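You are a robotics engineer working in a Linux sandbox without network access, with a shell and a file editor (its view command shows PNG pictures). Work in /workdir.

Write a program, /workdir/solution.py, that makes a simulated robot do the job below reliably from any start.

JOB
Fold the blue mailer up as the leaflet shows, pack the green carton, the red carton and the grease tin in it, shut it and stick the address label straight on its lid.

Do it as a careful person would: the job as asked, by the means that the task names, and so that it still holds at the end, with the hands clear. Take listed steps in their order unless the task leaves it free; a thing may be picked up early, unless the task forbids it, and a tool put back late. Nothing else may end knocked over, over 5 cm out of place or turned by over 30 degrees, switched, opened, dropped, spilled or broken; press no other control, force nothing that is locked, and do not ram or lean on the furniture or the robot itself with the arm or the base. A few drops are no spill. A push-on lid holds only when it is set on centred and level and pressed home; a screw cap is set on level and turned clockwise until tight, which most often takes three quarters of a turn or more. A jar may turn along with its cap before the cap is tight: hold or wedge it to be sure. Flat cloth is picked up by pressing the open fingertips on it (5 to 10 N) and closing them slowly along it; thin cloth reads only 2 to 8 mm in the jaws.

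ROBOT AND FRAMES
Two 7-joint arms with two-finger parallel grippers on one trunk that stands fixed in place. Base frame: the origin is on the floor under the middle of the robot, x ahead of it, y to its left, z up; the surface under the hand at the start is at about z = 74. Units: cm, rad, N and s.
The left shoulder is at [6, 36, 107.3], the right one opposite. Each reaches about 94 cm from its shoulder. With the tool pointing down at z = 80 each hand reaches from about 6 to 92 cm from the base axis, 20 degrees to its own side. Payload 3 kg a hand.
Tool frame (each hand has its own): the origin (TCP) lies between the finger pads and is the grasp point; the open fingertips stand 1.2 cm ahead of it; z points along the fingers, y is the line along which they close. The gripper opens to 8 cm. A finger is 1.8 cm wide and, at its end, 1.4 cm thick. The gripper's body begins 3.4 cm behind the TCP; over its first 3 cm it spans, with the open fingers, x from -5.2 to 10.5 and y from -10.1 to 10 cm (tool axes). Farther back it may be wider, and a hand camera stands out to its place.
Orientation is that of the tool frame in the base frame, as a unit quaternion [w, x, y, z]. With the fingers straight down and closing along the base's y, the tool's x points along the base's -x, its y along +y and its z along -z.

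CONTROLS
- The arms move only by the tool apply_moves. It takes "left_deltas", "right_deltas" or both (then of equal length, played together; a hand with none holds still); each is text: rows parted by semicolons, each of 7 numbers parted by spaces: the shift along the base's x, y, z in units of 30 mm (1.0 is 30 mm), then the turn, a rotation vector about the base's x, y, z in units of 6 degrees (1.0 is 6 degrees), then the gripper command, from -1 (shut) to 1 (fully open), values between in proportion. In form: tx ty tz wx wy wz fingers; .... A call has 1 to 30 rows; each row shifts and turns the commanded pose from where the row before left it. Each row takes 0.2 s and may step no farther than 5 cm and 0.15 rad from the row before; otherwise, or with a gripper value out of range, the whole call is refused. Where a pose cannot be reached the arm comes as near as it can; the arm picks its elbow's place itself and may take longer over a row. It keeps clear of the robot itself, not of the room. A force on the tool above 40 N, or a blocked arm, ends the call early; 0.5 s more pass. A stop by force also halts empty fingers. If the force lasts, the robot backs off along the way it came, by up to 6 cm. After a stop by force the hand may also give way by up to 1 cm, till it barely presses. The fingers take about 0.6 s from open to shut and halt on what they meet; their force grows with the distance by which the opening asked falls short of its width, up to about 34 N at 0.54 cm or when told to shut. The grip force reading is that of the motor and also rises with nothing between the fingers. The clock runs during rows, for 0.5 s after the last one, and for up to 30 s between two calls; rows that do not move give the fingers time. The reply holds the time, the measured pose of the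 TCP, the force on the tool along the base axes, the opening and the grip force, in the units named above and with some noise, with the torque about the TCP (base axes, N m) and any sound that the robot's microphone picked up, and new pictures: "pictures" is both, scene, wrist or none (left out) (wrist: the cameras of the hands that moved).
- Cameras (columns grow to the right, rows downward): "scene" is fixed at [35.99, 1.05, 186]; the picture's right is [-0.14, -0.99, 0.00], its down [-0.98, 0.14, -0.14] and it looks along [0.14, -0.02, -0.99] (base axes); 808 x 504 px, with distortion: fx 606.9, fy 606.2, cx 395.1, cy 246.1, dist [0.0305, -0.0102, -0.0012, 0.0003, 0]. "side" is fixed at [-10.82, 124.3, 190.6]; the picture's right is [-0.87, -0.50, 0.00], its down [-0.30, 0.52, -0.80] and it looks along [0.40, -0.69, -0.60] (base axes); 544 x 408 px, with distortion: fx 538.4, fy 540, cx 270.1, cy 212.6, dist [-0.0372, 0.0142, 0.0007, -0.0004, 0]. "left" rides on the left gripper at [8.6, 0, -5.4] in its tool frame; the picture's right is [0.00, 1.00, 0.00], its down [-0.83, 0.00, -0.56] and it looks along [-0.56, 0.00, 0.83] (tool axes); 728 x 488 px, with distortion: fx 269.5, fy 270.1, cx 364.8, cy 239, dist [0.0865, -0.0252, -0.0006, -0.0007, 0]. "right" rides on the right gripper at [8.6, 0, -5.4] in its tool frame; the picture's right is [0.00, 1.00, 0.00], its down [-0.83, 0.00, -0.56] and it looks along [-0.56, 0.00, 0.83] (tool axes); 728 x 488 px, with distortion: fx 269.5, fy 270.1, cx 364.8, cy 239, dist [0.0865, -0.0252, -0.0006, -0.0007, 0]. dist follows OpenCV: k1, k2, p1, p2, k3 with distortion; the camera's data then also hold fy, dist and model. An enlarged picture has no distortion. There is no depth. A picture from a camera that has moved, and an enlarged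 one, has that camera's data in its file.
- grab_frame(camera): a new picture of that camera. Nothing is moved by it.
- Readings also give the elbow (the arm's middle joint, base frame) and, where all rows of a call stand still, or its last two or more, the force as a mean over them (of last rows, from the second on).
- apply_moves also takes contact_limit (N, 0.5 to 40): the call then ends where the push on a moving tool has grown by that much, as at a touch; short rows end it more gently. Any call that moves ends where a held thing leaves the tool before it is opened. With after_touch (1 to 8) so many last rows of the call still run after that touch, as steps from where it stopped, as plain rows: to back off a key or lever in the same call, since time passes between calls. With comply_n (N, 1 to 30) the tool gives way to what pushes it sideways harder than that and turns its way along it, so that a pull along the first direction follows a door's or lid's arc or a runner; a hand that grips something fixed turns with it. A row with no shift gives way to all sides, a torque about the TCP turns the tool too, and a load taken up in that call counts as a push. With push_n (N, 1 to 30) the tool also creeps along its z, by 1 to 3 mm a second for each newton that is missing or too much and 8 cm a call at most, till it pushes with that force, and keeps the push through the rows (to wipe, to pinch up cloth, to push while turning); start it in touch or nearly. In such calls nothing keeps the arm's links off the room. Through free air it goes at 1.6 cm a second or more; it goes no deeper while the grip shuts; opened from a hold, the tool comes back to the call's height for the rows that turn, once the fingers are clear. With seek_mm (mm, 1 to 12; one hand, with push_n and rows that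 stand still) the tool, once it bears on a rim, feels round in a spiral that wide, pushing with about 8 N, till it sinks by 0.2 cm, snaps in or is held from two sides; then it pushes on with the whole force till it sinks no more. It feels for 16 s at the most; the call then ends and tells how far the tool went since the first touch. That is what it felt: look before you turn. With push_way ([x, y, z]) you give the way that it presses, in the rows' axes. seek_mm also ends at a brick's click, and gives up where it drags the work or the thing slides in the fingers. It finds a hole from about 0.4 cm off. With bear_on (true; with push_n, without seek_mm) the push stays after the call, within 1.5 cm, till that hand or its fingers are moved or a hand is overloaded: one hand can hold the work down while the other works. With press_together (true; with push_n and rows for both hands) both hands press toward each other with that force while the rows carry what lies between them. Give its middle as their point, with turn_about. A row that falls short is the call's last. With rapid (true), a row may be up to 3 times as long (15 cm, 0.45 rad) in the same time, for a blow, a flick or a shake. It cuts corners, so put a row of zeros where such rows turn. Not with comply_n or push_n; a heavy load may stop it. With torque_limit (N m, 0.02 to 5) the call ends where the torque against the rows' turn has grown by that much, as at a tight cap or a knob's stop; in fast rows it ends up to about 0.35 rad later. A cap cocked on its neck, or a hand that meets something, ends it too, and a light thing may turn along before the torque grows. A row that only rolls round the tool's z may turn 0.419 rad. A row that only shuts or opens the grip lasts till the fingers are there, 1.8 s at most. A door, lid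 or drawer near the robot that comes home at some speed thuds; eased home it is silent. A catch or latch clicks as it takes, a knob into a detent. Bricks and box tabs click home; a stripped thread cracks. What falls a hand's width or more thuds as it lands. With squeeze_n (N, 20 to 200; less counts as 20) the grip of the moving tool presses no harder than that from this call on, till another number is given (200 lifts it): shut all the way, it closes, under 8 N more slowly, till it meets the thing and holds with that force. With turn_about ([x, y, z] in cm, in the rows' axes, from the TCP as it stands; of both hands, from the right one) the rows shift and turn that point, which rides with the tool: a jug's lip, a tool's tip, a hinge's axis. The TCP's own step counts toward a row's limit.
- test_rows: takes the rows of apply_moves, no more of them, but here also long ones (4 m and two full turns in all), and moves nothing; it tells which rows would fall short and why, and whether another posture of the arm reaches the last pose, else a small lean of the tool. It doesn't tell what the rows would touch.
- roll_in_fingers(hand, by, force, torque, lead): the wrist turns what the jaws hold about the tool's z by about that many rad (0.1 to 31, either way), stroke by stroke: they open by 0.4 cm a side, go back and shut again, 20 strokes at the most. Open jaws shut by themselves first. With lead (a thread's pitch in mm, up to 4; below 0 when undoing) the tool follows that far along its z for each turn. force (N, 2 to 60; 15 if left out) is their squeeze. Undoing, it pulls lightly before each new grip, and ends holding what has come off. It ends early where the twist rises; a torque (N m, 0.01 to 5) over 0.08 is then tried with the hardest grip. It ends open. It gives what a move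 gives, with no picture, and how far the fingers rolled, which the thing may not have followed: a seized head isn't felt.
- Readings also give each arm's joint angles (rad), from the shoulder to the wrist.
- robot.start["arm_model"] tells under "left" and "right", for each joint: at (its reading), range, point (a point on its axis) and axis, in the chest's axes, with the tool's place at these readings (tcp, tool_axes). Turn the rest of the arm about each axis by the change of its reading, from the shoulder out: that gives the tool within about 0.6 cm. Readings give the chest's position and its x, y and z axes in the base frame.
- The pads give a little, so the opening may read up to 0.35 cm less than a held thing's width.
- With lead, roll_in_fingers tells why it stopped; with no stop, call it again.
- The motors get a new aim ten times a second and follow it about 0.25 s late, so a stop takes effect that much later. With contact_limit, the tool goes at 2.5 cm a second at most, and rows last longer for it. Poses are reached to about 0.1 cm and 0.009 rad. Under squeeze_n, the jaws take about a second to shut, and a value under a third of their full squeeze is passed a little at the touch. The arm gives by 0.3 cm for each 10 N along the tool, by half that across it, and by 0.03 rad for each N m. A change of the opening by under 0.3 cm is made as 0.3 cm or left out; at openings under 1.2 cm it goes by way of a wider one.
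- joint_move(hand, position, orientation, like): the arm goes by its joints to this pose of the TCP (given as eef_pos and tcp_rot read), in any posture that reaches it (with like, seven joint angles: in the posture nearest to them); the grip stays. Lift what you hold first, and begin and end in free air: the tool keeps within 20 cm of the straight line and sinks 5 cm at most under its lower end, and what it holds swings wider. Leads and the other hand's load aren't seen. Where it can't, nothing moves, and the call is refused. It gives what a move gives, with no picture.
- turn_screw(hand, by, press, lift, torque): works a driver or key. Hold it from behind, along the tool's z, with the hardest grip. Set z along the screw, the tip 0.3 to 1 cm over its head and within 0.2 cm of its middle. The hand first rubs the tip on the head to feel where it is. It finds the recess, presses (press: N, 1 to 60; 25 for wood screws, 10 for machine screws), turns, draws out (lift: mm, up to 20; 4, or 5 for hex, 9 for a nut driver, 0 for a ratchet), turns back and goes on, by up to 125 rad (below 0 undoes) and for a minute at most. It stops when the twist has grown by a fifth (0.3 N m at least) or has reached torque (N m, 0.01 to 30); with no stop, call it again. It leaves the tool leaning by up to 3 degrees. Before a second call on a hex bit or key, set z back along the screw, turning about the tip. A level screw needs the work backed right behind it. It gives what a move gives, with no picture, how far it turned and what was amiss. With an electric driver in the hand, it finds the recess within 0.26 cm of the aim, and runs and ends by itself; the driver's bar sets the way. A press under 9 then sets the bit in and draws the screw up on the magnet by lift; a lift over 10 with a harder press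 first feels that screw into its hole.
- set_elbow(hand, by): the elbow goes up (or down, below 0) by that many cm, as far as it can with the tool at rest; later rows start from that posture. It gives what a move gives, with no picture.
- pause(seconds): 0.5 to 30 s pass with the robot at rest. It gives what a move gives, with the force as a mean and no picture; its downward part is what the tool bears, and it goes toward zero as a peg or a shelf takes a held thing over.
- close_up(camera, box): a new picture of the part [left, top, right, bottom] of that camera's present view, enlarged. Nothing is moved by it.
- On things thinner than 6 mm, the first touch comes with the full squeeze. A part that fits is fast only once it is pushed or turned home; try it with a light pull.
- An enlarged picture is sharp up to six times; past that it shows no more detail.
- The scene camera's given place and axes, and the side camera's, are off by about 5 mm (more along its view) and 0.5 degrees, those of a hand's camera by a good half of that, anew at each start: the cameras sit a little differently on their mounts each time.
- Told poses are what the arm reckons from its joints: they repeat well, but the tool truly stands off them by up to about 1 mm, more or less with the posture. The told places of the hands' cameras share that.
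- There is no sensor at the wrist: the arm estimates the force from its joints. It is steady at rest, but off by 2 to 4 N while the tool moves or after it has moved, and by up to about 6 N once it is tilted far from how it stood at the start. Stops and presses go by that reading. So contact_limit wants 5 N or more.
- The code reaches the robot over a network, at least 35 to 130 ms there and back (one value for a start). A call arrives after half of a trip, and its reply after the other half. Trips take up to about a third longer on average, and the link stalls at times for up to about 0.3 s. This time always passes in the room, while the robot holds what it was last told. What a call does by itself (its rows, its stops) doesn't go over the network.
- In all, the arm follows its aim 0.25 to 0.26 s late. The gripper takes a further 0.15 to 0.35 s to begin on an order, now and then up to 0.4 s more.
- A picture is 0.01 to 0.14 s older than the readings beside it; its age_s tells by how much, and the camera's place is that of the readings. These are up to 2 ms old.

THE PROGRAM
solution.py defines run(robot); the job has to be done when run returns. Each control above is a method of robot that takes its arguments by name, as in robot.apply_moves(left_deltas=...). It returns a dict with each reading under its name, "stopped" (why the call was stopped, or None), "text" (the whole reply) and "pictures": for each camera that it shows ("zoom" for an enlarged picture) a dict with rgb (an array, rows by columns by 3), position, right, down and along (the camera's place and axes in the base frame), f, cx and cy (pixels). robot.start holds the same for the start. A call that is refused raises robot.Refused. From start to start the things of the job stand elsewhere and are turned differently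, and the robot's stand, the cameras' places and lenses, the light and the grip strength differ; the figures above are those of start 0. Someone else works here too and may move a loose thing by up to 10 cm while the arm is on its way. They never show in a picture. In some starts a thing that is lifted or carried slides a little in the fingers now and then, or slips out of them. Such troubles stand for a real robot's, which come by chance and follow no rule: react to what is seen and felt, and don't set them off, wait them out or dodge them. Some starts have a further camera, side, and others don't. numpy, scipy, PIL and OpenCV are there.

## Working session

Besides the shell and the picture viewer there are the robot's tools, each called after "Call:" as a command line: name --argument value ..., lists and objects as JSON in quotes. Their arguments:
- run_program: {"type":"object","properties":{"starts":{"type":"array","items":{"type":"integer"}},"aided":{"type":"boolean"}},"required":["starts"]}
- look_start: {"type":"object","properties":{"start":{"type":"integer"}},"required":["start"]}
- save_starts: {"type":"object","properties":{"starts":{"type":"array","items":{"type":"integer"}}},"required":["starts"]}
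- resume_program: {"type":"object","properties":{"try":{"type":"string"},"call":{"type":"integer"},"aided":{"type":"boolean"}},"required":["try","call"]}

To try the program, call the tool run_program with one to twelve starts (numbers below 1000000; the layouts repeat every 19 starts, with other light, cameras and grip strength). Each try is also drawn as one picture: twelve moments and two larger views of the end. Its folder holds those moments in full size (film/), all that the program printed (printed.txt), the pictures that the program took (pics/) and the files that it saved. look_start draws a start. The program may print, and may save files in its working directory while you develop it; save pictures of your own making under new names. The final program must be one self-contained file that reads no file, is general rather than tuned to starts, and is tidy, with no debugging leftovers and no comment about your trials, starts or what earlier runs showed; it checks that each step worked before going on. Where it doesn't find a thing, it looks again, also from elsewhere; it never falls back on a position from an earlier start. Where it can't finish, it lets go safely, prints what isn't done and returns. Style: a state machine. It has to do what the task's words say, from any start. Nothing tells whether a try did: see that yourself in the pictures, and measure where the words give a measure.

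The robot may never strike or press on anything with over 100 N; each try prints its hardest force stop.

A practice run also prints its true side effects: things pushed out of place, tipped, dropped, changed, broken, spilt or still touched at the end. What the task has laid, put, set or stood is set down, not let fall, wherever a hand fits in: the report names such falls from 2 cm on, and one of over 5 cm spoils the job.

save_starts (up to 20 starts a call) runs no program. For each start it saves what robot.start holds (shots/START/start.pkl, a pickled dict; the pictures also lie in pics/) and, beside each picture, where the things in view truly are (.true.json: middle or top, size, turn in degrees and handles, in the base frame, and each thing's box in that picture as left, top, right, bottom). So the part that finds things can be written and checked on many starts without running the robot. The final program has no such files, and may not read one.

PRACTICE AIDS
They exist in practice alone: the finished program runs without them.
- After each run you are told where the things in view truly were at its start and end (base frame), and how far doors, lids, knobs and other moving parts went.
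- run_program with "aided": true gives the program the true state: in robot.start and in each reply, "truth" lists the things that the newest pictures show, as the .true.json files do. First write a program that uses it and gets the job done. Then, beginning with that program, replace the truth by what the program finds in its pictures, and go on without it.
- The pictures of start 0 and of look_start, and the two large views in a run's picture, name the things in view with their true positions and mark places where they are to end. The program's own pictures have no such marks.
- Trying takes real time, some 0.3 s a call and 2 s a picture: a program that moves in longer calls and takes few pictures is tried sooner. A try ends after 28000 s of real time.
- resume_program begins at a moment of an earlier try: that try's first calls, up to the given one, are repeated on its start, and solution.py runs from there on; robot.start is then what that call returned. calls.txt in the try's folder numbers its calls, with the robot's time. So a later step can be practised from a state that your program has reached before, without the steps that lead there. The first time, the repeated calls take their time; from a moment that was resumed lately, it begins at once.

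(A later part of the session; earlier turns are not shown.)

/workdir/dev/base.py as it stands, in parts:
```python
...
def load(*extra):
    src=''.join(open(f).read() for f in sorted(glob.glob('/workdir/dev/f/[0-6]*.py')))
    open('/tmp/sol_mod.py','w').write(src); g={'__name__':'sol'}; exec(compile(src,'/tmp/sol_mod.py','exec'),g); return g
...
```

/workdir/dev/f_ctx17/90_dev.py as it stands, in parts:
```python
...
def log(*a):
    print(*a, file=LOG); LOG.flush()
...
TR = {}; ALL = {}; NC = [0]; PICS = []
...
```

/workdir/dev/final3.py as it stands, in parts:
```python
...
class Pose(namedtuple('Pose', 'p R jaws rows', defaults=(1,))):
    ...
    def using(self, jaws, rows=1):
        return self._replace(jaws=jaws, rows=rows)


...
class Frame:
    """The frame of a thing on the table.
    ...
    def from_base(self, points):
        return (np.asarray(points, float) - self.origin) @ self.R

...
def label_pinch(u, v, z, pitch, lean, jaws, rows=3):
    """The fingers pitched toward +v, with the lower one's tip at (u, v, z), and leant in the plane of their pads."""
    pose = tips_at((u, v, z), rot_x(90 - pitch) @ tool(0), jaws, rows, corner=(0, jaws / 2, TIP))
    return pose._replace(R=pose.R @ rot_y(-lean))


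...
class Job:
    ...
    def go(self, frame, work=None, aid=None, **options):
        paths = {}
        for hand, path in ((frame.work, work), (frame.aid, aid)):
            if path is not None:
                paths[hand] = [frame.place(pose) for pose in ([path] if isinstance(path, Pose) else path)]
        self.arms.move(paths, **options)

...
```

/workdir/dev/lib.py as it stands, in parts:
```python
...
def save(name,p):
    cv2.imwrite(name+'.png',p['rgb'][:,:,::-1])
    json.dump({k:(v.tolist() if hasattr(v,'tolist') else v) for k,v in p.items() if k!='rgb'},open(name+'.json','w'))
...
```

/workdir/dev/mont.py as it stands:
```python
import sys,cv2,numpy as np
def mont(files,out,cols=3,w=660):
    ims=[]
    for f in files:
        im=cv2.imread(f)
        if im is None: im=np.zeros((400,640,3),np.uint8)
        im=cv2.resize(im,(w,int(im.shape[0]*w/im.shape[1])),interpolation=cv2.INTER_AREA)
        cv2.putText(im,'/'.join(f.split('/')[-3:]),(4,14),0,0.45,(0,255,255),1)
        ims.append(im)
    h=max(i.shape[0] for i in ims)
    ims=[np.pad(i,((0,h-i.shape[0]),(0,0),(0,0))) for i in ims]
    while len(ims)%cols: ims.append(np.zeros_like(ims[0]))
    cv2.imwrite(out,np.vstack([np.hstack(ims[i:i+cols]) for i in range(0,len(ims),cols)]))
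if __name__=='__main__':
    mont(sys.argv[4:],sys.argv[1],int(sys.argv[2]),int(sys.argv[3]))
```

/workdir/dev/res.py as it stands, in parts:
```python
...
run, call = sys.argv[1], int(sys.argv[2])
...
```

```bash
cd /workdir && grep -v "^STATE" runs/131_start82/log.txt | awk '/take_label/{f=1} f' | cut -c1-260 | head -70; echo; grep -v "^STATE" runs/131_start80/log.txt | awk '/take_label/{f=1} f' | cut -c1-230 | head -40
```

```text
== take_label call 325
      FIND address label 3 (array([ 63.3 , -23.81,  81.55]), -121.0, 1.6) ([63.2, -23.8, 81.5], -121.0, 0)
#329 t=642 take_label:1888 | r e0.14 F-2,2,-1 o2.97 el29,-23 
      FIND address label 2 (array([ 63.27, -23.9 ,  81.45]), -120.9, 1.6) ([63.2, -23.8, 81.5], -121.0, 0)
#332 t=644 take_label:1890 | r e0.07 F-1,-3,-2 o4.46 el20,-24 
      FIND address label 2 (array([ 63.33, -23.86,  81.49]), -120.8, 1.6) ([63.2, -23.8, 81.5], -121.0, 0)
#335 t=650 take_label:1894 | r e0.69 F-2,0,-2 o0.03 el22,-21 stopped in row 26 (right hand): the force on the tool passed its limit at 40 N (the readings ar
TROUBLE stopped in row 26 (right hand): the force on the tool passed its limit at 40 N (the readings are from after the stop); the commanded pose is now the measured one
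== recover call 335
#336 t=652 withdraw:1994 | r e0.02 F0,-1,-1 o2.05 el22,-21 
#337 t=654 withdraw:1994 | r e0.12 F-1,-1,-1 o2.05 el20,-23 
#338 t=655 withdraw:1994 | r e0.07 F-1,-1,-2 o2.05 el14,-33 
#339 t=657 withdraw:1997 | l e0.04 F0,0,2 o6.47 el12,37 | r e0.11 F1,-2,-1 o2.05 el11,-51 
#340 t=660 joint_move | r e0.03 F1,-2,1 o2.05 el12,-37 
   straighten right [ 1.37 -0.5  -1.39  2.13 -0.12  1.11 -1.51] [-0.04 -0.05 -0.12  2.12  0.41  1.17 -1.9 ]
#341 t=661 stand_back:1405 | l e0.01 F1,1,1 o6.47 el12,37 | r e0.06 F1,-2,0 o2.05 el12,-37 
      LOOK stand_back:1407<recover:1973 [57.21, 0.4, -89.12] d=0.04 s=0.85 ERR=0.09 | 
== take_label call 344
#345 t=665 label_clings:1901 | r e0.04 F1,-2,0 o0.00 el12,-37 
      FIND address label 3 (array([ 63.66, -23.94,  81.54]), -119.4, 1.6) ([63.6, -23.9, 81.6], -119.0, 1)
#349 t=669 take_label:1888 | r e0.19 F-2,1,-1 o3.00 el30,-28 
      FIND address label 2 (array([ 63.64, -24.08,  81.65]), -119.3, 1.6) ([63.6, -23.9, 81.6], -119.0, 1)
#352 t=673 take_label:1890 | r e1.22 F1,-4,-1 o4.49 el27,-39  as far as the arm can: row 12 (row 12: joint 6 at its end (1 is at the shoulder); short by 1.2 cm and 0.0 rad)
      FIND address label 2 (array([ 63.69, -23.97,  81.54]), -119.3, 1.6) ([63.6, -23.9, 81.6], -119.0, 1)
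#355 t=675 take_label:1894 | r e4.64 F1,-4,-1 o5.21 el27,-39  d as far as the arm can: row 1 (row 1: joint 6 at its end (1 is at the shoulder); short by 1.6 cm and 0.0 rad)
#356 t=676 take_label:1894 | r e4.43 F1,-4,-2 o5.21 el27,-39  d as far as the arm can: row 1 (row 1: joint 6 at its end (1 is at the shoulder); short by 1.5 cm and 0.0 rad)
#357 t=676 take_label:1894 | r e4.13 F2,-4,-2 o5.21 el27,-39  d as far as the arm can: row 1 (row 1: joint 6 at its end (1 is at the shoulder); short by 1.4 cm and 0.0 rad)
#358 t=677 take_label:1894 | r e3.92 F2,-3,-2 o5.21 el28,-39  as far as the arm can: row 1 (row 1: joint 6 at its end (1 is at the shoulder); short by 2.7 cm and 0.017 rad)
#359 t=678 take_label:1894 | r e3.77 F3,-3,-1 o5.21 el28,-39  as far as the arm can: row 1 (row 1: joint 6 at its end (1 is at the shoulder); short by 1.8 cm and 0.017 rad)
#360 t=679 take_label:1894 | r e3.54 F2,-3,-1 o5.21 el28,-39  as far as the arm can: row 1 (row 1: joint 6 at its end (1 is at the shoulder); short by 1.7 cm and 0.017 rad)
#361 t=680 take_label:1894 | r e3.39 F2,-3,-1 o5.21 el28,-39  as far as the arm can: row 1 (row 1: joint 6 at its end (1 is at the shoulder); short by 1.6 cm and 0.017 rad)
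#362 t=680 take_label:1894 | r e3.20 F0,-3,-1 o5.21 el28,-39  as far as the arm can: row 1 (row 1: joint 6 at its end (1 is at the shoulder); short by 1.6 cm and 0.017 rad)
#363 t=681 take_label:1894 | r e3.00 F0,-3,-1 o5.21 el28,-39  as far as the arm can: row 1 (row 1: joint 6 at its end (1 is at the shoulder); short by 1.5 cm and 0.017 rad)
TROUBLE a hand does not get to its aim
== recover call 363
#364 t=683 withdraw:1994 | r e0.01 F0,-3,-1 o7.19 el28,-39 
#365 t=684 withdraw:1994 | r e0.04 F2,-4,-1 o7.19 el26,-40 
#366 t=686 withdraw:1994 | r e0.07 F1,-3,-2 o7.19 el15,-36 
#367 t=688 withdraw:1997 | l e0.02 F1,1,1 o6.47 el12,37 | r e0.01 F0,-3,-1 o7.19 el13,-62 
#368 t=692 joint_move | r e0.05 F1,-3,-1 o7.19 el12,-37 
   straighten right [-1.61  1.    1.78  2.09 -0.63  1.28 -1.13] [-0.13 -0.06 -0.03  2.12  0.41  1.17 -1.91]
#369 t=693 stand_back:1405 | l e0.04 F0,1,1 o6.47 el12,37 | r e0.05 F2,-2,0 o7.19 el12,-37 
      LOOK stand_back:1407<recover:1973 [57.2, 0.39, -89.1] d=0.02 s=0.85 ERR=0.08 | 
== take_label call 372
#373 t=697 label_clings:1901 | r e0.04 F1,-2,0 o0.00 el12,-37 
      FIND address label 3 (array([ 63.66, -23.94,  81.54]), -119.4, 1.6) ([63.6, -23.9, 81.6], -119.0, 1)
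#377 t=701 take_label:1888 | r e0.07 F-3,1,0 o3.00 el30,-28 
      FIND address label 2 (array([ 63.62, -24.06,  81.63]), -119.3, 1.6) ([63.6, -23.9, 81.6], -119.0, 1)
#380 t=704 take_label:1890 | r e0.04 F0,0,-2 o4.49 el22,-30 
      FIND address label 2 (array([ 63.69, -23.99,  81.5 ]), -119.4, 1.6) ([63.6, -23.9, 81.6], -119.0, 1)
#383 t=710 take_label:1894 | r e0.06 F0,0,-2 o0.03 el25,-28 
#384 t=714 take_label:1896 | r e0.09 F-1,-1,-2 o0.03 el22,-31 
== stick_label call 384
#385 t=716 approach:1413 | r e0.05 F1,-2,-2 o0.03 el19,-24 
      LOOK approach:1414<stick_label:1921 [57.31, 0.33, -89.02] d=0.13 s=0.80 ERR=0.18 | 
#389 t=721 stick_label:1922 | l e0.05 F1,2,0 o2.48 el31,22 
      HELD [-1.51 -0.07 -0.92  3.55] (array([0.04, 0.23, 2.69]), -88.0, 40)
#391 t=722 stick_label:1925 | l e0.09 F1,-1,1 o2.48 el31,21 
#392 t=723 approach:1413 | r e0.08 F0,-1,-2 o0.03 el21,-23 
      LOOK approach:1414<stick_label:1926 [57.06, 0.34, -89.03] d=0.25 s=0.42 ERR=0.16 | 
#396 t=726 stick_label:1927 | r e0.05 F1,-3,-2 o0.03 el22,-21 
#397 t=728 stick_label:1929 | r e0.09 F1,-3,-1 o0.03 el22,-21 
#398 t=731 stick_label:1930 | l e0.38 F-4,5,10 o2.44 el30,21 
#399 t=735 stick_label:1931 | r e0.09 F1,-2,-2 o1.55 el20,-22 
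#400 t=738 stick_label:1932 | l e0.06 F1,0,-1 o2.48 el29,22 | r e0.05 F-1,-1,-2 o1.55 el13,-32 
#401 t=741 stand_back:1405 | l e0.06 F-1,0,1 o2.48 el12,37 | r e0.09 F2,-2,0 o1.55 el12,-37 
      LOOK stand_back:1407<stick_label:1934 [57.21, 0.35, -89.07] d=0.16 s=0.85 ERR=0.08 | 
== smooth_label call 404
      FIND address label 3 (array([57.49, -1.64, 81.05]), -89.4, 1.6) ([57.4, -1.7, 81.0], -89.0, 2)
      STUCK [ 2.    0.25  7.05 -0.28]

== take_label call 333
      FIND address label 3 (array([ 45.99, -39.9 ,  81.57]), -89.9, 1.6) ([45.9, -39.7, 81.5], -90.0, 0)
#337 t=674 take_label:1888 | r e0.06 F1,-1,0 o2.97 el14,-35 
      FIND address label 2 (array([ 45.93, -39.56,  81.69]), -89.7, 1.6) ([45.9, -39.7, 81.5], -90.0, 0)
#340 t=678 take_label:1890 | r e0.13 F0,1,-1 o4.47 el6,-54 
      FIND address label 2 (array([ 45.74, -39.77,  81.86]), -89.8, 1.6) ([45.9, -39.7, 81.5], -90.0, 0)
#343 t=686 take_label:1894 | r e0.23 F5,0,6 o0.04 el8,-59 
#344 t=689 take_label:1896 | r e0.09 F2,0,-1 o0.04 el9,-48 
== stick_label call 344
#345 t=692 approach:1413 | r e0.10 F-1,1,0 o0.04 el29,-38 
      LOOK approach:1414<stick_label:1921 [57.32, 0.2, -86.68] d=0.08 s=0.82 ERR=0.12 | 
#349 t=697 stick_label:1922 | l e0.15 F0,-2,0 o2.44 el31,21 
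      HELD [ 3.29  0.14 -0.    3.93] (array([0.08, 0.18, 3.74]), -88.0, 40)
#351 t=698 stick_label:1925 | l e0.14 F0,-1,0 o2.44 el31,21 
#352 t=699 approach:1413 | r e0.07 F1,1,0 o0.04 el32,-40 
      LOOK approach:1414<stick_label:1926 [57.19, 0.27, -86.67] d=0.15 s=0.50 ERR=0.26 | 
#356 t=702 stick_label:1927 | r e0.06 F1,1,-1 o0.04 el33,-40 
#357 t=705 stick_label:1929 | r e0.07 F1,0,0 o0.04 el33,-40 
#358 t=708 stick_label:1930 | l e0.41 F-2,-2,8 o2.46 el30,20 
#359 t=712 stick_label:1931 | r e0.05 F0,0,-1 o1.54 el32,-40 
#360 t=715 stick_label:1932 | l e0.10 F1,-1,-1 o2.44 el28,22 | r e0.06 F1,0,0 o1.54 el23,-53 
#361 t=718 stand_back:1405 | l e0.12 F0,-3,0 o2.44 el12,37 | r e0.05 F2,2,-1 o1.54 el13,-64 
#362 t=721 joint_move | r e0.06 F1,1,1 o1.54 el12,-37 
   straighten right [ 1.57 -1.16 -1.33  2.08 -0.76  1.36 -1.05] [-0.03 -0.05 -0.13  2.12  0.41  1.17 -1.91]
      LOOK stand_back:1407<stick_label:1934 [57.4, 0.17, -86.59] d=0.25 s=0.90 ERR=0.11 | 
== smooth_label call 365
      FIND address label 3 (array([57.69, -1.76, 81.08]), -82.7, 1.6) ([57.7, -1.7, 81.0], -83.0, 2)
      STUCK [1.94 0.17 7.08 3.88]
#369 t=726 approach:1413 | l e0.15 F0,-1,1 o2.16 el23,19 
      LOOK approach:1414<smooth_label:1941 [57.34, 0.21, -86.61] d=0.08 s=0.64 ERR=0.14 | 
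#373 t=733 smooth_label:1942 | l e0.17 F0,-1,-1 o2.16 el21,18 
#374 t=736 smooth_label:1942 | l e0.20 F-1,-2,0 o2.16 el21,18 
#375 t=738 approach:1413 | l e0.11 F-1,-2,0 o8.01 el19,21 
      LOOK approach:1414<smooth_label:1945 [57.42, 0.19, -86.7] d=0.10 s=0.64 ERR=0.08 | 
#379 t=742 smooth_label:1946 | l e0.69 F-6,0,16 o7.99 el21,18 
#380 t=747 pause 
#381 t=749 smooth_label:1948 | l e0.18 F-2,-1,-1 o8.01 el19,21 
#382 t=752 stand_back:1405 | l e0.14 F1,-1,1 o8.01 el12,38 | r e0.02 F1,1,0 o1.54 el12,-37 
      LOOK stand_back:1407<smooth_label:1949 [57.47, 0.16, -86.57] d=0.08 s=0.89 ERR=0.06 | 
== inspect call 385
```

```bash
cd /workdir && python3 - <<'E'
import json,glob
f=sorted(glob.glob('shots/*/pics/*scene.true.json'))[0]
d=json.load(open(f))
L=d if isinstance(d,list) else d.get('things',d)
for t in L:
    if 'label' in t['name']: print(t)
E
cat > dev/c_lab.py <<'E'
def custom(self):
    def pinch(v, z, jaws, rows):
        return label_pinch(0, v, z, 58, self.lean, jaws, rows)
    self.lean = 0.0
    feeder = Frame(63.33, -23.86, -120.8)
    under = [pinch(-4.8, 8, 5.2, 2), pinch(-4.5, 5.3, 5.2, 2), pinch(-2.55, 5.3, 5.2, 4), pinch(-2.55, 6.5, 5.2, 4)]
    lift = [pinch(-2.55 + 0.4 * t ** 2, 6.5 + 1.6 * t, 5.2 - 3.7 * t, 2) for t in np.arange(1, 7) / 6]
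    from PIL import Image
    def shot(n):
        r = self.arms.call('close_up', camera='right', box=[270, 220, 460, 400])
        Image.fromarray(r['pictures']['zoom']['rgb']).save(f'p{n}.png')
        t = TR.get('address label'); log('   label', t and np.round(feeder.from_base(t['centre']), 2), t and t.get('yaw'))
    self.go(feeder, under); shot(0)
    for i in range(3):
        self.go(feeder, lift[2*i:2*i+2]); shot(i+1)
    self.go(feeder, [lift[-1].using(0, 5)]); shot(4)
    self.go(feeder, [pinch(-2.15, 8.1, 0, 5)]); shot(5)
    self.go(feeder, [pinch(-1.8, 9.5, 0, 3)]); shot(6)
    self.go(feeder, [pinch(-1.4, 11, 0, 3)]); shot(7)
E
python3 dev/res.py runs/131_start82 334 dev/c_lab.py
```

```text
{'name': 'address label', 'centre': [48.1, -36.6, 81.5], 'size': [6.0, 8.0, 0.0], 'yaw': -85.0, 'tilt': 0, 'foot_top_z': [81.4, 81.6], 'box': [570, 217, 616, 269]}
take_label 325 [57.21, 0.36, -89.11]
```

Call:
resume_program --try "runs/131_start82" --call 334 --aided true

```text
start 82: the program ran to its end; ended at 672 s after 23 calls; force stops 0; side effects: order label is still touched; picture: runs/132_start82/film.png
truly, at the start (base frame, cm): blue mailer middle [56.3, 16.5, 74.1], turned -111.0 degrees; green carton middle [83.4, 45.9, 75.6], turned -93.0 degrees; blue mailer inside top [56.7, 16.4, 74.3], turned -111.0 degrees; red carton middle [75.6, 46.3, 75.6], turned -93.0 degrees; grease tin middle [68.0, 46.6, 75.6], turned -93.0 degrees; address label middle [63.2, -23.8, 81.5], turned -121.0 degrees; blue mailer right inner wall middle [48.9, -2.9, 74.1], turned to 0.0 degrees (shut 90.0, open 0.0); blue mailer right wall top middle [50.2, 0.6, 74.1], turned to 0.0 degrees (shut 90.0, open 0.0); blue mailer right outer wall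 middle [51.6, 4.1, 74.1], turned to -0.0 degrees (shut 90.0, open 0.0); blue mailer left front ear middle [52.3, 30.9, 74.1], turned to -0.0 degrees (shut 90.0, open 0.0); blue mailer right back ear middle [60.4, 2.1, 74.1], turned to 0.0 degrees (shut 90.0, open 0.0); blue mailer right front ear middle [43.7, 8.5, 74.1], turned to -0.0 degrees (shut 90.0, open 0.0); blue mailer right lid wing middle [69.1, -0.5, 74.1], turned to 0.0 degrees (shut 90.0, open 0.0); blue mailer left inner wall middle [63.8, 35.9, 74.1], turned to 0.0 degrees (shut 90.0, open 0.0); blue mailer left wall top middle [62.5, 32.5, 74.1], turned to 0.0 degrees (shut 90.0, open 0.0); blue mailer left outer wall middle [61.1, 28.9, 74.1], turned to -0.0 degrees (shut 90.0, open 0.0)
truly, at the end (base frame, cm): blue mailer middle [57.2, 0.3, 74.1], turned -89.0 degrees; green carton middle [58.0, -2.6, 75.1], turned 1.0 degrees; blue mailer inside top [57.6, 0.3, 74.3], turned -89.0 degrees; red carton middle [58.1, 3.3, 75.1], turned 1.0 degrees; grease tin middle [57.2, 0.3, 76.7], turned 89.0 degrees; address label middle [56.9, -38.4, 104.1], turned -132.0 degrees; label feeder middle [66.9, -26.0, 77.7], turned -121.0 degrees; order board middle [75.4, 46.3, 74.4], turned -93.0 degrees; blue mailer left wall top middle [57.1, 9.8, 81.0], turned to 92.3 degrees (shut 90.0, open 0.0); blue mailer right wall top middle [57.3, -9.2, 81.1], turned to 80.6 degrees (shut 90.0, open 0.0); blue mailer left outer wall middle [57.0, 10.2, 77.6], turned to 89.6 degrees (shut 90.0, open 0.0); teal swim shirt middle [83.7, -47.9, 77.2], its own corners (two of the hem, then the upper outer ends) [[91.6, -47.4, 74.1], [84.4, -48.3, 74.1], [78.8, -38.1, 74.1], [89.2, -55.6, 74.1]], the middle of its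 top edge [75.3, -45.7, 74.5], 21% lying open; blue mailer right outer wall middle [57.3, -9.5, 77.6], turned to 89.7 degrees (shut 90.0, open 0.0); blue mailer left back ear middle [60.1, 9.9, 77.4], turned to 89.5 degrees (shut 90.0, open 0.0); blue mailer left lid wing middle [57.2, 8.9, 78.3], turned to 93.0 degrees (shut 90.0, open 0.0); blue mailer left inner wall middle [57.1, 9.5, 77.6], turned to 87.1 degrees (shut 90.0, open 0.0)
truly, parts that move: blue mailer right inner wall turns from 90 (shut) to 0 (open) degrees: 0 at the start, 0 to 111.6 on the way, 98.7 at the end; blue mailer right wall top turns from 90 (shut) to 0 (open) degrees: 0 at the start, 0 to 98.5 on the way, 80.6 at the end; blue mailer right outer wall turns from 90 (shut) to 0 (open) degrees: -0 at the start, -0 to 90.4 on the way, 89.7 at the end; blue mailer left front ear turns from 90 (shut) to 0 (open) degrees: -0 at the start, -24.7 to 132.1 on the way, 89.5 at the end; blue mailer right back ear turns from 90 (shut) to 0 (open) degrees: 0 at the start, -1.2 to 144.6 on the way, 89.5 at the end; blue mailer right front ear turns from 90 (shut) to 0 (open) degrees: -0 at the start, -24.7 to 134.1 on the way, 89.5 at the end; blue mailer right lid wing turns from 90 (shut) to 0 (open) degrees: 0 at the start, 0 to 160 on the way, 92.1 at the end; blue mailer left inner wall turns from 90 (shut) to 0 (open) degrees: 0 at the start, 0 to 109 on the way, 87.1 at the end
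Not done: stick the label
```

```bash
cd /workdir && cut -c1-150 runs/132_start82/log.txt | grep -v "^STATE\|^CAL" | head -24; python3 dev/mont.py v/m1.png 4 400 runs/132_start82/p[0-7].png
```

```text
#2 t=649  | r e0.09 F-1,-2,-2 o5.15 el23,-21 
   label [ 0.02 -0.14  7.9 ] -121.0
#4 t=650  | r e0.05 F-2,-1,-3 o3.96 el23,-21 
   label [ 0.05 -0.01  8.2 ] -121.0
#6 t=652  | r e0.12 F-1,-1,-2 o2.77 el23,-21 
   label [0.03 0.22 8.4 ] -121.0
#8 t=654  | r e0.07 F-1,0,-1 o1.45 el22,-21 
   label [0.02 0.44 8.6 ] -121.0
#10 t=656  | r e0.08 F0,0,-2 o0.03 el22,-21 
   label [0.07 0.94 8.8 ] -121.0
#12 t=658  | r e0.23 F0,-4,3 o0.03 el22,-21 
   label [0.07 0.35 8.6 ] -121.0
#14 t=660  | r e0.05 F-2,-2,-2 o0.03 el22,-22 
   label [0.02 0.44 9.2 ] -121.0
#16 t=661  | r e0.12 F-1,-1,-3 o0.03 el21,-23 
   label [ 0.    0.66 10.  ] -121.0
#18 t=663 withdraw:1994 | r e0.08 F-1,-1,-3 o2.05 el21,-23 
#19 t=664 withdraw:1994 | r e0.14 F0,0,-3 o2.05 el19,-25 
#20 t=666 withdraw:1994 | r e0.08 F-1,-1,-1 o2.05 el13,-35 
#21 t=668 withdraw:1997 | l e0.07 F1,0,0 o6.47 el12,38 | r e0.12 F1,-3,-1 o2.05 el11,-52 
#22 t=672 joint_move | r e0.04 F1,-3,1 o2.05 el12,-37 
   straighten right [ 1.39 -0.55 -1.39  2.13 -0.17  1.11 -1.47] [-0.07 -0.05 -0.09  2.12  0.4   1.17 -1.91]
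```

View /workdir/v/m1.png

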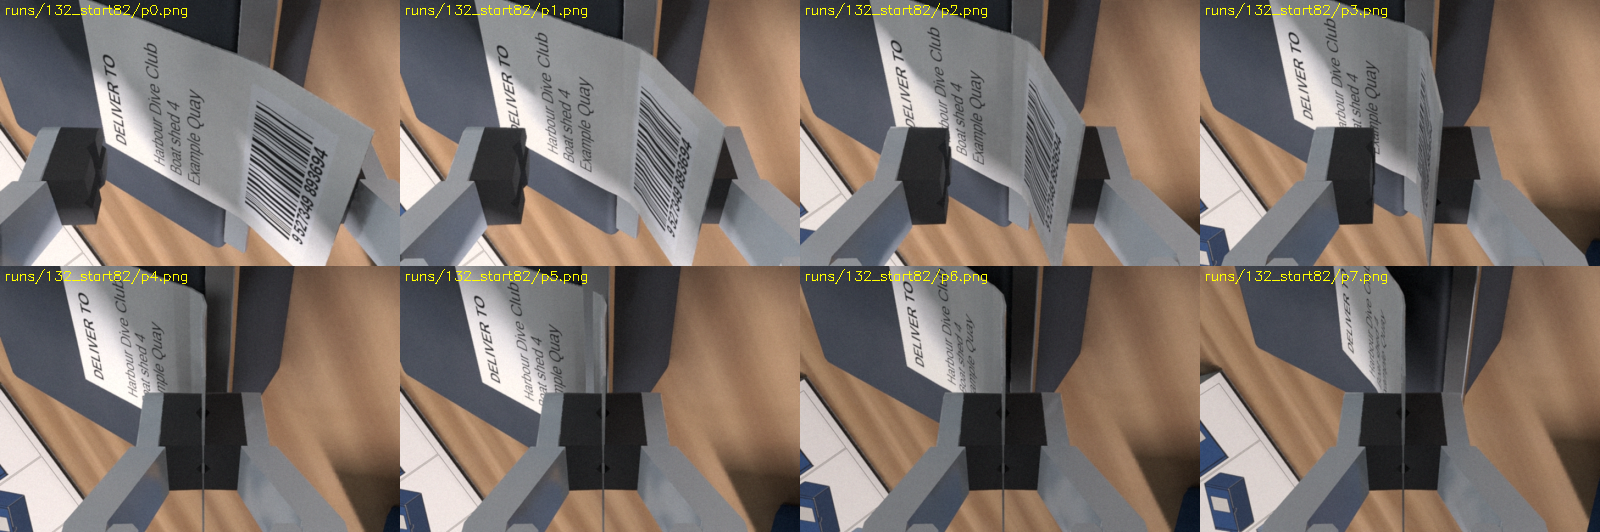

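```bash
cd /workdir && sed -n 1,200p dev/f/30_sight.py | cut -c1-130; grep -n "class Label" -A62 dev/f/32_eyes.py; cat dev/f/91_truth.py | grep -n "held_label" -B1 -A10
```

```text
# ---------------------------------------------------------------- pictures

CELL = 0.25         # of the plans in which small things are sought


def ramp(values, low, high):
    return np.clip((values - low) / (high - low), 0, 1)


# For each colour: how much a pixel has of it (1 surely, 0 surely not, between for greys), told from
# its blue tint, its green tint and its lightness; and the channel mix that drops across its edges.
Colour = namedtuple('Colour', 'share mix')
BLUE = Colour(lambda blue, green, light: ramp(blue - 2 * np.maximum(green - 0.2, 0), -0.4, 0.7), (-1, 0, 1))
GREEN = Colour(lambda blue, green, light: ramp(green, 0.05, 0.35) * ramp(blue - 1.2 * green, 0.6, 0.3), (-1, 1, 0))
RED = Colour(lambda blue, green, light: ramp(-green, 0.08, 0.3), (1, -1, 0))
WHITE = Colour(lambda blue, green, light: ramp(light, -0.5, 0.1) * ramp(np.abs(blue), 0.4, 0.2), (0, 0, 1))
GREY = Colour(lambda blue, green, light: ramp(light, -1.0, -0.5) * ramp(np.abs(blue), 0.35, 0.2)
              * ramp(np.abs(green), 0.15, 0.08), (0, 0, 1))
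WOOD = Colour(lambda blue, green, light: ramp(-blue, 0.15, 0.3) * ramp(np.abs(green), 0.25, 0.15), (1, 0, -1))


class Camera:
    """What is learnt about a camera: its colour cast, and its mount's error (a shift and a turn in its axes)."""

    def __init__(self):
        self.cast, self.mount = 0.0, np.zeros(6)

    def balance(self, views):
        """Sets the cast so that the table's wood gets its usual tint."""
        blue = np.concatenate([view.raw_tints[0][::4, ::4].ravel() for view in views])
        self.cast = float(np.median(blue[(blue > -0.9) & (blue < -0.2)])) + 0.45


class View:
    """A picture with its camera."""

    def __init__(self, picture, camera):
        self.camera, self.rgb = camera, picture['rgb'].astype(np.float32)
        self.told_position = vec(*picture['position'])
        self.told_axes = np.array([picture['right'], picture['down'], picture['along']], float)
        self.focal = vec(picture['f'], picture.get('fy', picture['f']))
        self.centre = vec(picture['cx'], picture['cy'])
        self.dist = vec(*picture['dist']) if picture.get('dist') is not None else np.zeros(5)
        self.size = vec(*self.rgb.shape[1::-1])
        self.shares = {}

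    @property
    def position(self):
        return self.told_position + self.camera.mount[:3] @ self.told_axes

    def project(self, points):
        """Pixels of points in the base frame; far outside the picture for those behind the camera."""
        seen = (np.asarray(points, float) - self.position) @ (rot(self.camera.mount[3:]) @ self.told_axes).T
        flat = seen[..., :2] / np.maximum(seen[..., 2:], 1e-3)
        x, y = flat[..., 0], flat[..., 1]
        k1, k2, p1, p2, k3 = self.dist
        r2 = x * x + y * y
        gain = 1 + r2 * (k1 + r2 * (k2 + r2 * k3))
        bent = np.stack([x * gain + 2 * p1 * x * y + p2 * (r2 + 2 * x * x),
                         y * gain + p1 * (r2 + 2 * y * y) + 2 * p2 * x * y], -1)
        return np.where(r2[..., None] < 2.9, self.centre + self.focal * bent, -1e4)

    def cell_at(self, points):
        """The size of a pixel there."""
        return np.linalg.norm(points - self.position, axis=-1) / self.focal[0]

    def shows(self, pixels, margin=0):
        return ((pixels >= margin) & (pixels <= self.size - 1 - margin)).all(-1)

    @cached_property
    def raw_tints(self):
        red, green, blue = cv2.split(np.log(cv2.GaussianBlur(self.rgb, (0, 0), 0.6) + 8))
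        return blue - red, green - (red + blue) / 2, green - np.percentile(green[::8, ::8], 60)

    @property
    def tints(self):
        blue, green, light = self.raw_tints
        return blue - self.camera.cast, green, light

    def share(self, colour):
        if colour not in self.shares:
            self.shares[colour] = colour.share(*self.tints).astype(np.float32)
        return self.shares[colour]

    def plan(self, colour, points):
        """The colour's share at a grid of points; NaN where they are out of the picture."""
        pixels = self.project(points)
        return np.where(self.shows(pixels), sample(self.share(colour), pixels), np.nan)


def sample(image, pixels):
    return cv2.remap(image, pixels.astype(np.float32), None, cv2.INTER_LINEAR, borderMode=cv2.BORDER_REPLICATE)


def grid(x0, x1, y0, y1, z, cell):
    """Points on a level plane: x grows along the rows, y down the columns."""
    x, y = np.meshgrid(np.arange(x0, x1, cell), np.arange(y0, y1, cell))
    return np.stack([x, y, np.full_like(x, z)], -1)


def around(point, radius, cell=CELL):
    x, y, z = point
    return grid(x - radius, x + radius, y - radius, y + radius, z, cell)


def cast(points, eye, z):
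    """The x and y at which points fall on a level plane when seen from the eye."""
    return eye[:2] + (points - eye)[:, :2] * (z - eye[2]) / (points - eye)[:, 2:]


# ---------------------------------------------------------------- fitting shapes to pictures

def unit(vectors):
    return vectors / np.linalg.norm(vectors, axis=-1, keepdims=True)


class Shape:
    """The flat convex plates of a thing that have one colour, with samples along their edges.

    A placing of it is each plate's turn and shift into the base frame. Plates of no thickness
    show their upper face only. creases gives a plate's parent and a point and a way of their hinge.
    """

    def __init__(self, colour, outlines, thickness=0.0, creases=(), spacing=0.5):
        self.colour, self.thickness = colour, thickness
        self.borders = np.tile(vec(0, 0, -1), (len(outlines), max(map(len, outlines)), 1))
        rows = []
        for index, outline in enumerate(outlines):
            if cv2.contourArea(np.float32(outline), True) < 0:
                outline = outline[::-1]
            for edge, (start, end) in enumerate(zip(outline, np.roll(outline, -1, 0))):
                way, count = unit(end - start), max(int(np.linalg.norm(end - start) / spacing), 1)
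                self.borders[index, edge] = way[1], -way[0], way[0] * start[1] - way[1] * start[0]
                rows += [(*(start + (end - start) * (i + 0.5) / count), *way, index, index, 0) for i in range(count)]
        rows = np.array(rows)
        self.rim = [rows[rows[:, 4] == index, :2] for index in range(len(outlines))]
        if creases:                                             # on a blank, edges between plates are not cut
            beyond = rows[:, :2] + 0.1 * rows[:, [3, 2]] * (1, -1)
            rows = rows[~self.within(beyond[None]).any(0)]
        hinges = [(*(point + along * way), *way, index, parent, side)
                  for index, parent, point, way, half in creases
                  for along in np.arange(0.3 - half, half, spacing) for side in (1, -1)]
        rows = np.vstack([rows] + hinges)
        self.points = np.c_[rows[:, :2], np.full(len(rows), thickness / 2)]
        self.ways = np.c_[rows[:, 2:4], np.zeros(len(rows))]
        self.plate, self.parent, self.side = rows[:, 4:].astype(int).T

    def within(self, spots):
        return (spots @ self.borders[..., :2].transpose(0, 2, 1) + self.borders[:, None, :, 2] <= 0).all(-1)

    def first_hit(self, placing, eye, points):
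        """The plate that the ray to each point meets first, or -1."""
        R, t = placing
        start = (eye - t)[:, None] @ R - rise(self.thickness / 2)
        ways = (points - eye) @ R
        share = -start[..., 2] / (ways[..., 2] + 1e-9)
        hit = self.within(start[..., :2] + share[..., None] * ways[..., :2]) & (share > 0)
        if not self.thickness:
            hit &= start[..., 2] > 0
        return np.where(hit.any(0), np.where(hit, share, np.inf).argmin(0), -1)

    def edges(self, placing, view):
        """The samples at which the colour must end in this view: plate, place on it, pixel, way out, cm a pixel."""
        R, t = (part[self.plate] for part in placing)
        middle, way = np.einsum('nij,nj->ni', R, self.points) + t, np.einsum('nij,nj->ni', R, self.ways)
        toward, cell, cut = unit(view.position - middle), view.cell_at(middle), self.side == 0
        face = np.sign((toward * R[..., 2]).sum(1))
        out = unit(np.cross(way, toward)) * np.where(cut, face, self.side)[:, None]
        points = middle + self.thickness * np.where(cut[:, None], R[..., 2] * face[:, None] / 2, 0.6 * out)
        margin = (self.thickness * np.where(cut, 0.5, 0.9) + 2 * cell)[:, None]
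        outer, inner, shallow, deep = (self.first_hit(placing, view.position, points + shift * out) for shift in (
            margin, -margin, -0.9 * self.thickness, -margin - 3 * cell[:, None]))
        in_sight = ((inner == self.plate) | (inner == self.parent)) & (cut | ((shallow == inner) & (deep == inner)))
        bare_core = cut & (self.thickness * (np.cross(way, R[..., 2]) * toward).sum(1) > 1.2 * cell)
        pixels = view.project(points)
        used = in_sight & ((outer < 0) | bare_core) & view.shows(pixels, 4)
        along = unit(view.project(points[used] + 0.05 * way[used]) - pixels[used] + 1e-9)
        normals = along[:, ::-1] * (1, -1)
        step = ((view.project(points[used] + 0.05 * out[used]) - pixels[used]) * normals).sum(1)
        return (self.plate[used], np.einsum('nji,nj->ni', R[used], (points - t)[used]), pixels[used],
                normals * np.sign(step)[:, None], 0.05 / np.maximum(np.abs(step), 1e-3))

    def outlines(self, placing, eye):
        """The rims, in the base frame, of the plates that can be seen from there."""
        return [np.c_[rim, np.full(len(rim), self.thickness / 2)] @ R.T + t
                for rim, R, t in zip(self.rim, *placing) if self.thickness or (eye - t) @ R[:, 2] > 0]


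def find_edges(view, colour, pixels, normals, reach):
    """Along each normal, within reach pixels: how far off the colour ends, and how clearly (0 to 1)."""
    step = np.maximum(reach / 16, 1)
    offsets = np.arange(-19, 20) * step[:, None]
    lines = pixels[:, None] + offsets[..., None] * normals[:, None]
    aside = (normals[:, ::-1] * (1, -1))[:, None]
    share, level = (sum(sample(image, lines + shift * aside) for shift in (-2, -1, 0, 1, 2)) / 5
                    for image in (view.share(colour), view.rgb ** 2))
    inside, outside = (share[:, 1:-5] + share[:, 2:-4]) / 2, (share[:, 4:-2] + share[:, 5:-1]) / 2
    distance = np.abs(offsets[:, 3:-3]) / reach[:, None]
    drop = (inside - outside) * (inside > 0.7) * (distance <= 1) * view.shows(lines[:, 3:-3], 2)
    rows, best = np.arange(len(pixels)), (drop * (1 - 0.5 * distance)).argmax(1)
32-wrap_method(Plain, 'find')(_find); wrap_method(Carton, 'find')(_find); wrap_method(Tin, 'find')(_find)
33:@wrap_method(Eyes, 'find_held_label')
34-def _(orig, self, *a):
35-    fresh(); r = orig(self, *a); P = self.arms.pose('right'); t = TR.get('address label'); record('held', p=P.p.tolist(), R=P.R.tolist())
36-    log('      HELD', vec(*r), t and ((t['centre'] - P.p) @ P.R @ rot_y(r.lean), t['yaw'], t['tilt'])); return r
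37-@wrap_method(Job, 'label_on_lid')
38-def _(orig, self):
39-    r = orig(self); log('      STUCK', vec(*r)); return r
40-STOP = None
41-class Halt(BaseException): pass
42-def _state(name):
43-    @wrap_method(Job, name)
```

```bash
cd /workdir && sed -n 200,300p dev/f/30_sight.py; grep -n "class Plain" -A48 dev/f/32_eyes.py; grep -n "^LABEL\b" -A2 dev/f/*.py; sed -n 1,60p dev/f/34_eyes.py; cat dev/t30.py | head -30
```

```text
    rows, best = np.arange(len(pixels)), (drop * (1 - 0.5 * distance)).argmax(1)
    near = best[:, None] + np.arange(1, 5)
    fall = np.maximum(-np.diff(level @ colour.mix, axis=1)[rows[:, None], near], 0) ** 2 + 1e-6
    return ((fall * (near - 18.5)).sum(1) / fall.sum(1)) * step, ramp(drop[rows, best], 0.2, 0.7)


class Fit(namedtuple('Fit', 'x found sought clearest')):
    """The fitted values; how many edge samples were found of those sought, and how many in the best view."""

    def merit(self):
        return self.found - 0.25 * self.sought


def fit(shape, place, x, spread, views, reaches):
    """Adjusts the values x, which place turns into a placing, till the shape's edges lie on those in the views."""
    x = prior = vec(*x)
    spread = vec(*spread)
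    for reach in reaches:
        placing = place(x)
        seen = [(view, *shape.edges(placing, view)) for view in views]
        seen = [part for part in seen if len(part[1])]
        if not seen:
            return Fit(x, 0, 0, 0)

        def across(values):
            R, t = place(values)
            return np.concatenate([
                (view.project(np.einsum('nij,nj->ni', R[plate], points) + t[plate]) * normals).sum(1)
                for view, plate, points, _, normals, _ in seen])

        gaps, clear = np.hstack([find_edges(view, shape.colour, pixels, normals, np.maximum(reach / cell, 3))
                                 for view, _, _, pixels, normals, cell in seen])
        cell = np.concatenate([part[5] for part in seen])
        noise = np.hypot(0.4, 0.1 / cell)
        slopes = (np.stack([across(x + 0.01 * step) for step in np.eye(len(x))], 1) - across(x)[:, None]) / 0.01
        change = np.zeros(len(x))
        for scale in (1, 0.6, 0.4, 0.3, 0.3):
            miss = (gaps - slopes @ change) / np.maximum(scale * reach / cell, 1.3 * noise)
            weights = clear / (1 + miss ** 2) ** 2 / (8 * noise ** 2)
            change = np.linalg.solve(slopes.T * weights @ slopes + np.diag(spread ** -2),
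                                     slopes.T * weights @ gaps + (prior - x) / spread ** 2)
        x = x + change
    place(x)
    found = (clear > 0.2) & (np.abs(gaps - slopes @ change) < 1.5 * noise)
    by_view = np.split(found, np.cumsum([len(part[1]) for part in seen]))
    return Fit(x, found.sum(), len(found), max(map(np.sum, by_view)))


def silhouette(rims, shape):
    """A mask of the outlines, which are given in pixels."""
    mask = np.zeros(shape, np.uint8)
    for rim in rims:
        cv2.fillPoly(mask, [np.round(rim * 16).astype(np.int32)], 1, shift=4)
    return mask


def search(evidence, points, outlines_at, yaws, ring):
    """The x, y and yaw at which outlines best enclose the evidence at a grid of points, and how well (1 at best)."""
    cell, best = points[0, 1, 0] - points[0, 0, 0], (-np.inf,)
    for yaw in yaws:
        rims = outlines_at(yaw)
        half = int((np.abs(np.vstack(rims)).max() + ring) / cell) + 2
        inside = silhouette([rim / cell + half for rim in rims], (2 * half + 1,) * 2)
        border = cv2.dilate(inside, np.ones((2 * int(ring / cell) + 1,) * 2, np.uint8)) - inside
        scores = cv2.filter2D(np.float32(evidence), -1, inside / inside.sum() - 1.5 * border / border.sum(),
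                              borderType=cv2.BORDER_REPLICATE)
        best = max(best, (scores.max(), *points.reshape(-1, 3)[scores.argmax(), :2], yaw))
    return best[1:], best[0]


def cover(shape, placing, views, least=0.6):
    """How much more than that least share of its colour the shape's silhouette covers, in about square cm."""
    total = 0.0
    for view in views:
        rims = [view.project(rim) for rim in shape.outlines(placing, view.position)]
        share = view.share(shape.colour)
        mask = silhouette([rim for rim in rims if rim.min() > -4e3], share.shape)
        total += (cv2.mean(share, mask)[0] - least) * cv2.countNonZero(mask) * view.cell_at(placing[1][0]) ** 2
    return total


47:class Plain(Shape):
48-    """A thing that is told by its level top of one colour."""
49-
50-    def __init__(self, colour, outline, yaws):
51-        super().__init__(colour, [outline], spacing=0.25)
52-        self.yaws = yaws
53-
54-    def find(self, views, points):
55-        """The thing, if the views show it clearly among the points, which lie at about the height of its top."""
56-        fits = []
57-        for view in views:
58-            (x, y, yaw), score = search(stains(view, self.colour, points), points,
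59-                                        lambda yaw: [turned(self.rim[0], yaw)], self.yaws, 0.8)
60-            if score > 0.3:
61-                fits.append(fit(self, lambda x: (rot_z(x[3])[None], x[None, :3]), (x, y, points[0, 0, 2], yaw),
62-                                (1, 1, 0.7, 8), views, REACHES))
63-        best = max(filter(self.is_clear, fits), key=Fit.merit, default=None)
64-        return best and Thing(best.x[:3], best.x[3])
65-
66-    def is_clear(self, result):
67-        return result.clearest > 0.55 * len(self.rim[0])
68-
69-
70-class Carton(Shape):
71-    """A carton that is coloured but for half of its printed face. It may rest on any of its faces."""
72-
73-    HALF = vec(4, 2.5, 0.73)
74-    FACES = [rot_x(angle) for angle in (0, 90, 180, 270)] + [rot_z(90) @ rot_y(angle) for angle in (90, 270)]
75-
76-    def __init__(self, colour):
77-        halves = np.abs(self.FACES) @ self.HALF
78-        self.R = np.transpose(self.FACES, (0, 2, 1))
79-        self.t, self.heights = self.R[..., 2] * halves[:, 2:], 2 * halves[:, 2]
80-        super().__init__(colour, [rectangle(u, -v * (face > 0), v) for face, (u, v, _) in enumerate(halves)],
81-                         spacing=0.25)
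82-
83-    def placing(self, values, face):
84-        """With that face up, and its middle at the x, y and z of the values."""
85-        R = rot_z(values[3]) @ self.FACES[face]
86-        return R @ self.R, (self.t - self.t[face]) @ R.T + values[:3]
87-
88-    def find(self, views, points):
89-        """The carton, if the views show it clearly among the points, which lie about as high as a flat one's top."""
90-        spots = [(view, spot) for view in views for spot in self.spots(view, points)]
91-        if not spots:
92-            return None
93-        starts = [(face, max((self.guess(*spot, face) for spot in spots), key=lambda x: self.likeness(x, face, views)))
94-                  for face in range(6)]
95-        face_up = starts[0][1]                                  # its white half may as well lie on the other side
dev/f/32_eyes.py:179:LABEL = Plain(WHITE, rectangle(3, -4, 4), yaws=range(-180, 0, 10))
dev/f/32_eyes.py-180-BOARD = rectangle(6, -12.5, 12.5)
dev/f/32_eyes.py-181-BOARD_TOP, FEEDER_TOP = 0.8, 7.5
# ---------------------------------------------------------------- finding the things

FLAT = dict.fromkeys(PANELS, 0.0)
OVERHEAD = rise(1e4)
TABLE_GRID = grid(10, 106, -62, 66, TABLE, 0.5)
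MOUNT_SPREAD = (0.5, 0.5, 0.8, 0.5, 0.5, 0.5) + (0.25, 0.25, 0.4, 0.3, 0.3, 0.3) * 2
LOOKOUT = {'left': [Pose(vec(66, 20, 102), tool(0), None)], 'right': [Pose(vec(66, -20, 102), tool(0), None)]}
LABEL_OUT = 3.6                                 # from the TCP to the middle of a label that is held as planned
SPRUNG_TOGETHER = {'floor': 'back', 'left top': 'left inner', 'right top': 'right inner'}

Pinched = namedtuple('Pinched', 'lean aside out droop')     # a held label: its turn, its middle's offset, its bend


def merged(views, colour, points):
    """The most of the colour that any of the views has at each point."""
    return np.nan_to_num(np.fmax.reduce([view.plan(colour, points) for view in views]))


def shadow(frame, folds, eye):
    """The mailer's outlines as they fall on the table when seen from the eye."""
    return [cast(rim, eye, TABLE) for rim in MAILER.outlines(mailer_placing(frame, folds), eye)]


def search_mailer(evidence, points, near, folds, eye):
    def outlines_at(yaw):
        return [rim - (near.x, near.y) for rim in shadow(Frame(near.x, near.y, yaw), folds, eye)]

    return Frame(*search(evidence, points, outlines_at, near.yaw + np.arange(-48, 49, 4), 1.5)[0])


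class Sighting(namedtuple('Sighting', 'frame folds fit')):
    def share(self):
        return self.fit.found / max(self.fit.sought, 100)


def fit_mailer(views, frame, folds, free):
    def read(x):
        return Frame(*x[:3]), dict(zip(PANELS, x[3:]))

    spread = [1, 1, 3] + [12 if name in free else 0.01 if name == 'floor' else 2 for name in PANELS]
    result = fit(MAILER, lambda x: mailer_placing(*read(x)), [frame.x, frame.y, frame.yaw, *map(folds.get, PANELS)],
                 spread, views, (1.2, 0.7, 0.4, 0.25, 0.2))
    frame, fitted = read(result.x)
    return Sighting(frame, dict(folds, **{name: fitted[name] for name in free}), result)


def scan_folds(views, frame, folds, free):
    """Tries each free fold through its range, for the angles at which the mailer best covers the blue."""
    for name in free:
        names = name, SPRUNG_TOGETHER.get(name, name)
        trials = [folds] + [dict(folds, **dict.fromkeys(names, angle)) for angle in np.arange(0.0, 101, 10)]
        folds = max(trials, key=lambda trial: cover(MAILER, mailer_placing(frame, trial), views))
    return folds


def sight_mailer(views, frame, guesses, free):
    """Starts from each guess at the folds, and tries other places and folds while these fit better."""
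    def best_of(starts, *known):
        sightings = [*known] + [fit_mailer(views, *start, free) for start in starts]
        return max(sightings, key=lambda sighting: sighting.fit.merit() + 4 * (sighting is sightings[0]))
import sys,time; sys.path.insert(0,'/workdir/dev')
from tinset import *
g=load_code(); globals().update(g)
start={}
for name in ('green carton','red carton'):
    for r in pickle.load(open('/workdir/dev/set_%s.pkl'%name.split()[0],'rb')):
        t=r['t']
        if abs(t['centre'][2]-75.6)<.05: start.setdefault((int(r['run'].split('start')[1])%19,name),(*t['centre'][:2],76.4,t['yaw']))
n=0
for run in sorted(glob.glob('/workdir/runs/'+sys.argv[1])):
    st=int(run.split('start')[1]); cams={n:Camera() for n in ('scene','left','right')}
    fs=sorted(f for f in glob.glob(run+'/pics/*.png') if '/000_' not in f)
    cam=lambda f: cams[f[:-4].split('_')[-1].replace('zoom','scene')]
    V=[View(picture(f),cam(f)) for f in fs[:5]]
    for c in cams.values(): c.balance([v for v in V if v.camera is c])
    for a,f,c in zip(fs,fs[1:],fs[2:]):
        k=int(os.path.basename(f)[:3])
        if not(170<k<480 and 'zoom' in a and 'left' in f and 'right' not in c): continue
        v=View(picture(f),cam(f)); aim=v.position+v.told_axes[2]*(76.4-v.position[2])/v.told_axes[2][2]
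        for name in ('green carton','red carton'):
            x=start.get((st%19,name))
            if st==67 and name=='red carton' and k>276: x=(58.3,28.6,76.3,-48)
            if x is None or np.linalg.norm(aim-x[:3])>12: continue
            t=GOODS[name].find([View(picture(a),cam(a)),v],around(x[:3],16))
            if t:
                n+=1
                if np.linalg.norm(t.top[:2]-x[:2])>.8 or abs(wrap(t.yaw-x[3]))>4: print(st,k,name,x,t.top.round(1),round(t.yaw),t.height)
print(n)
```

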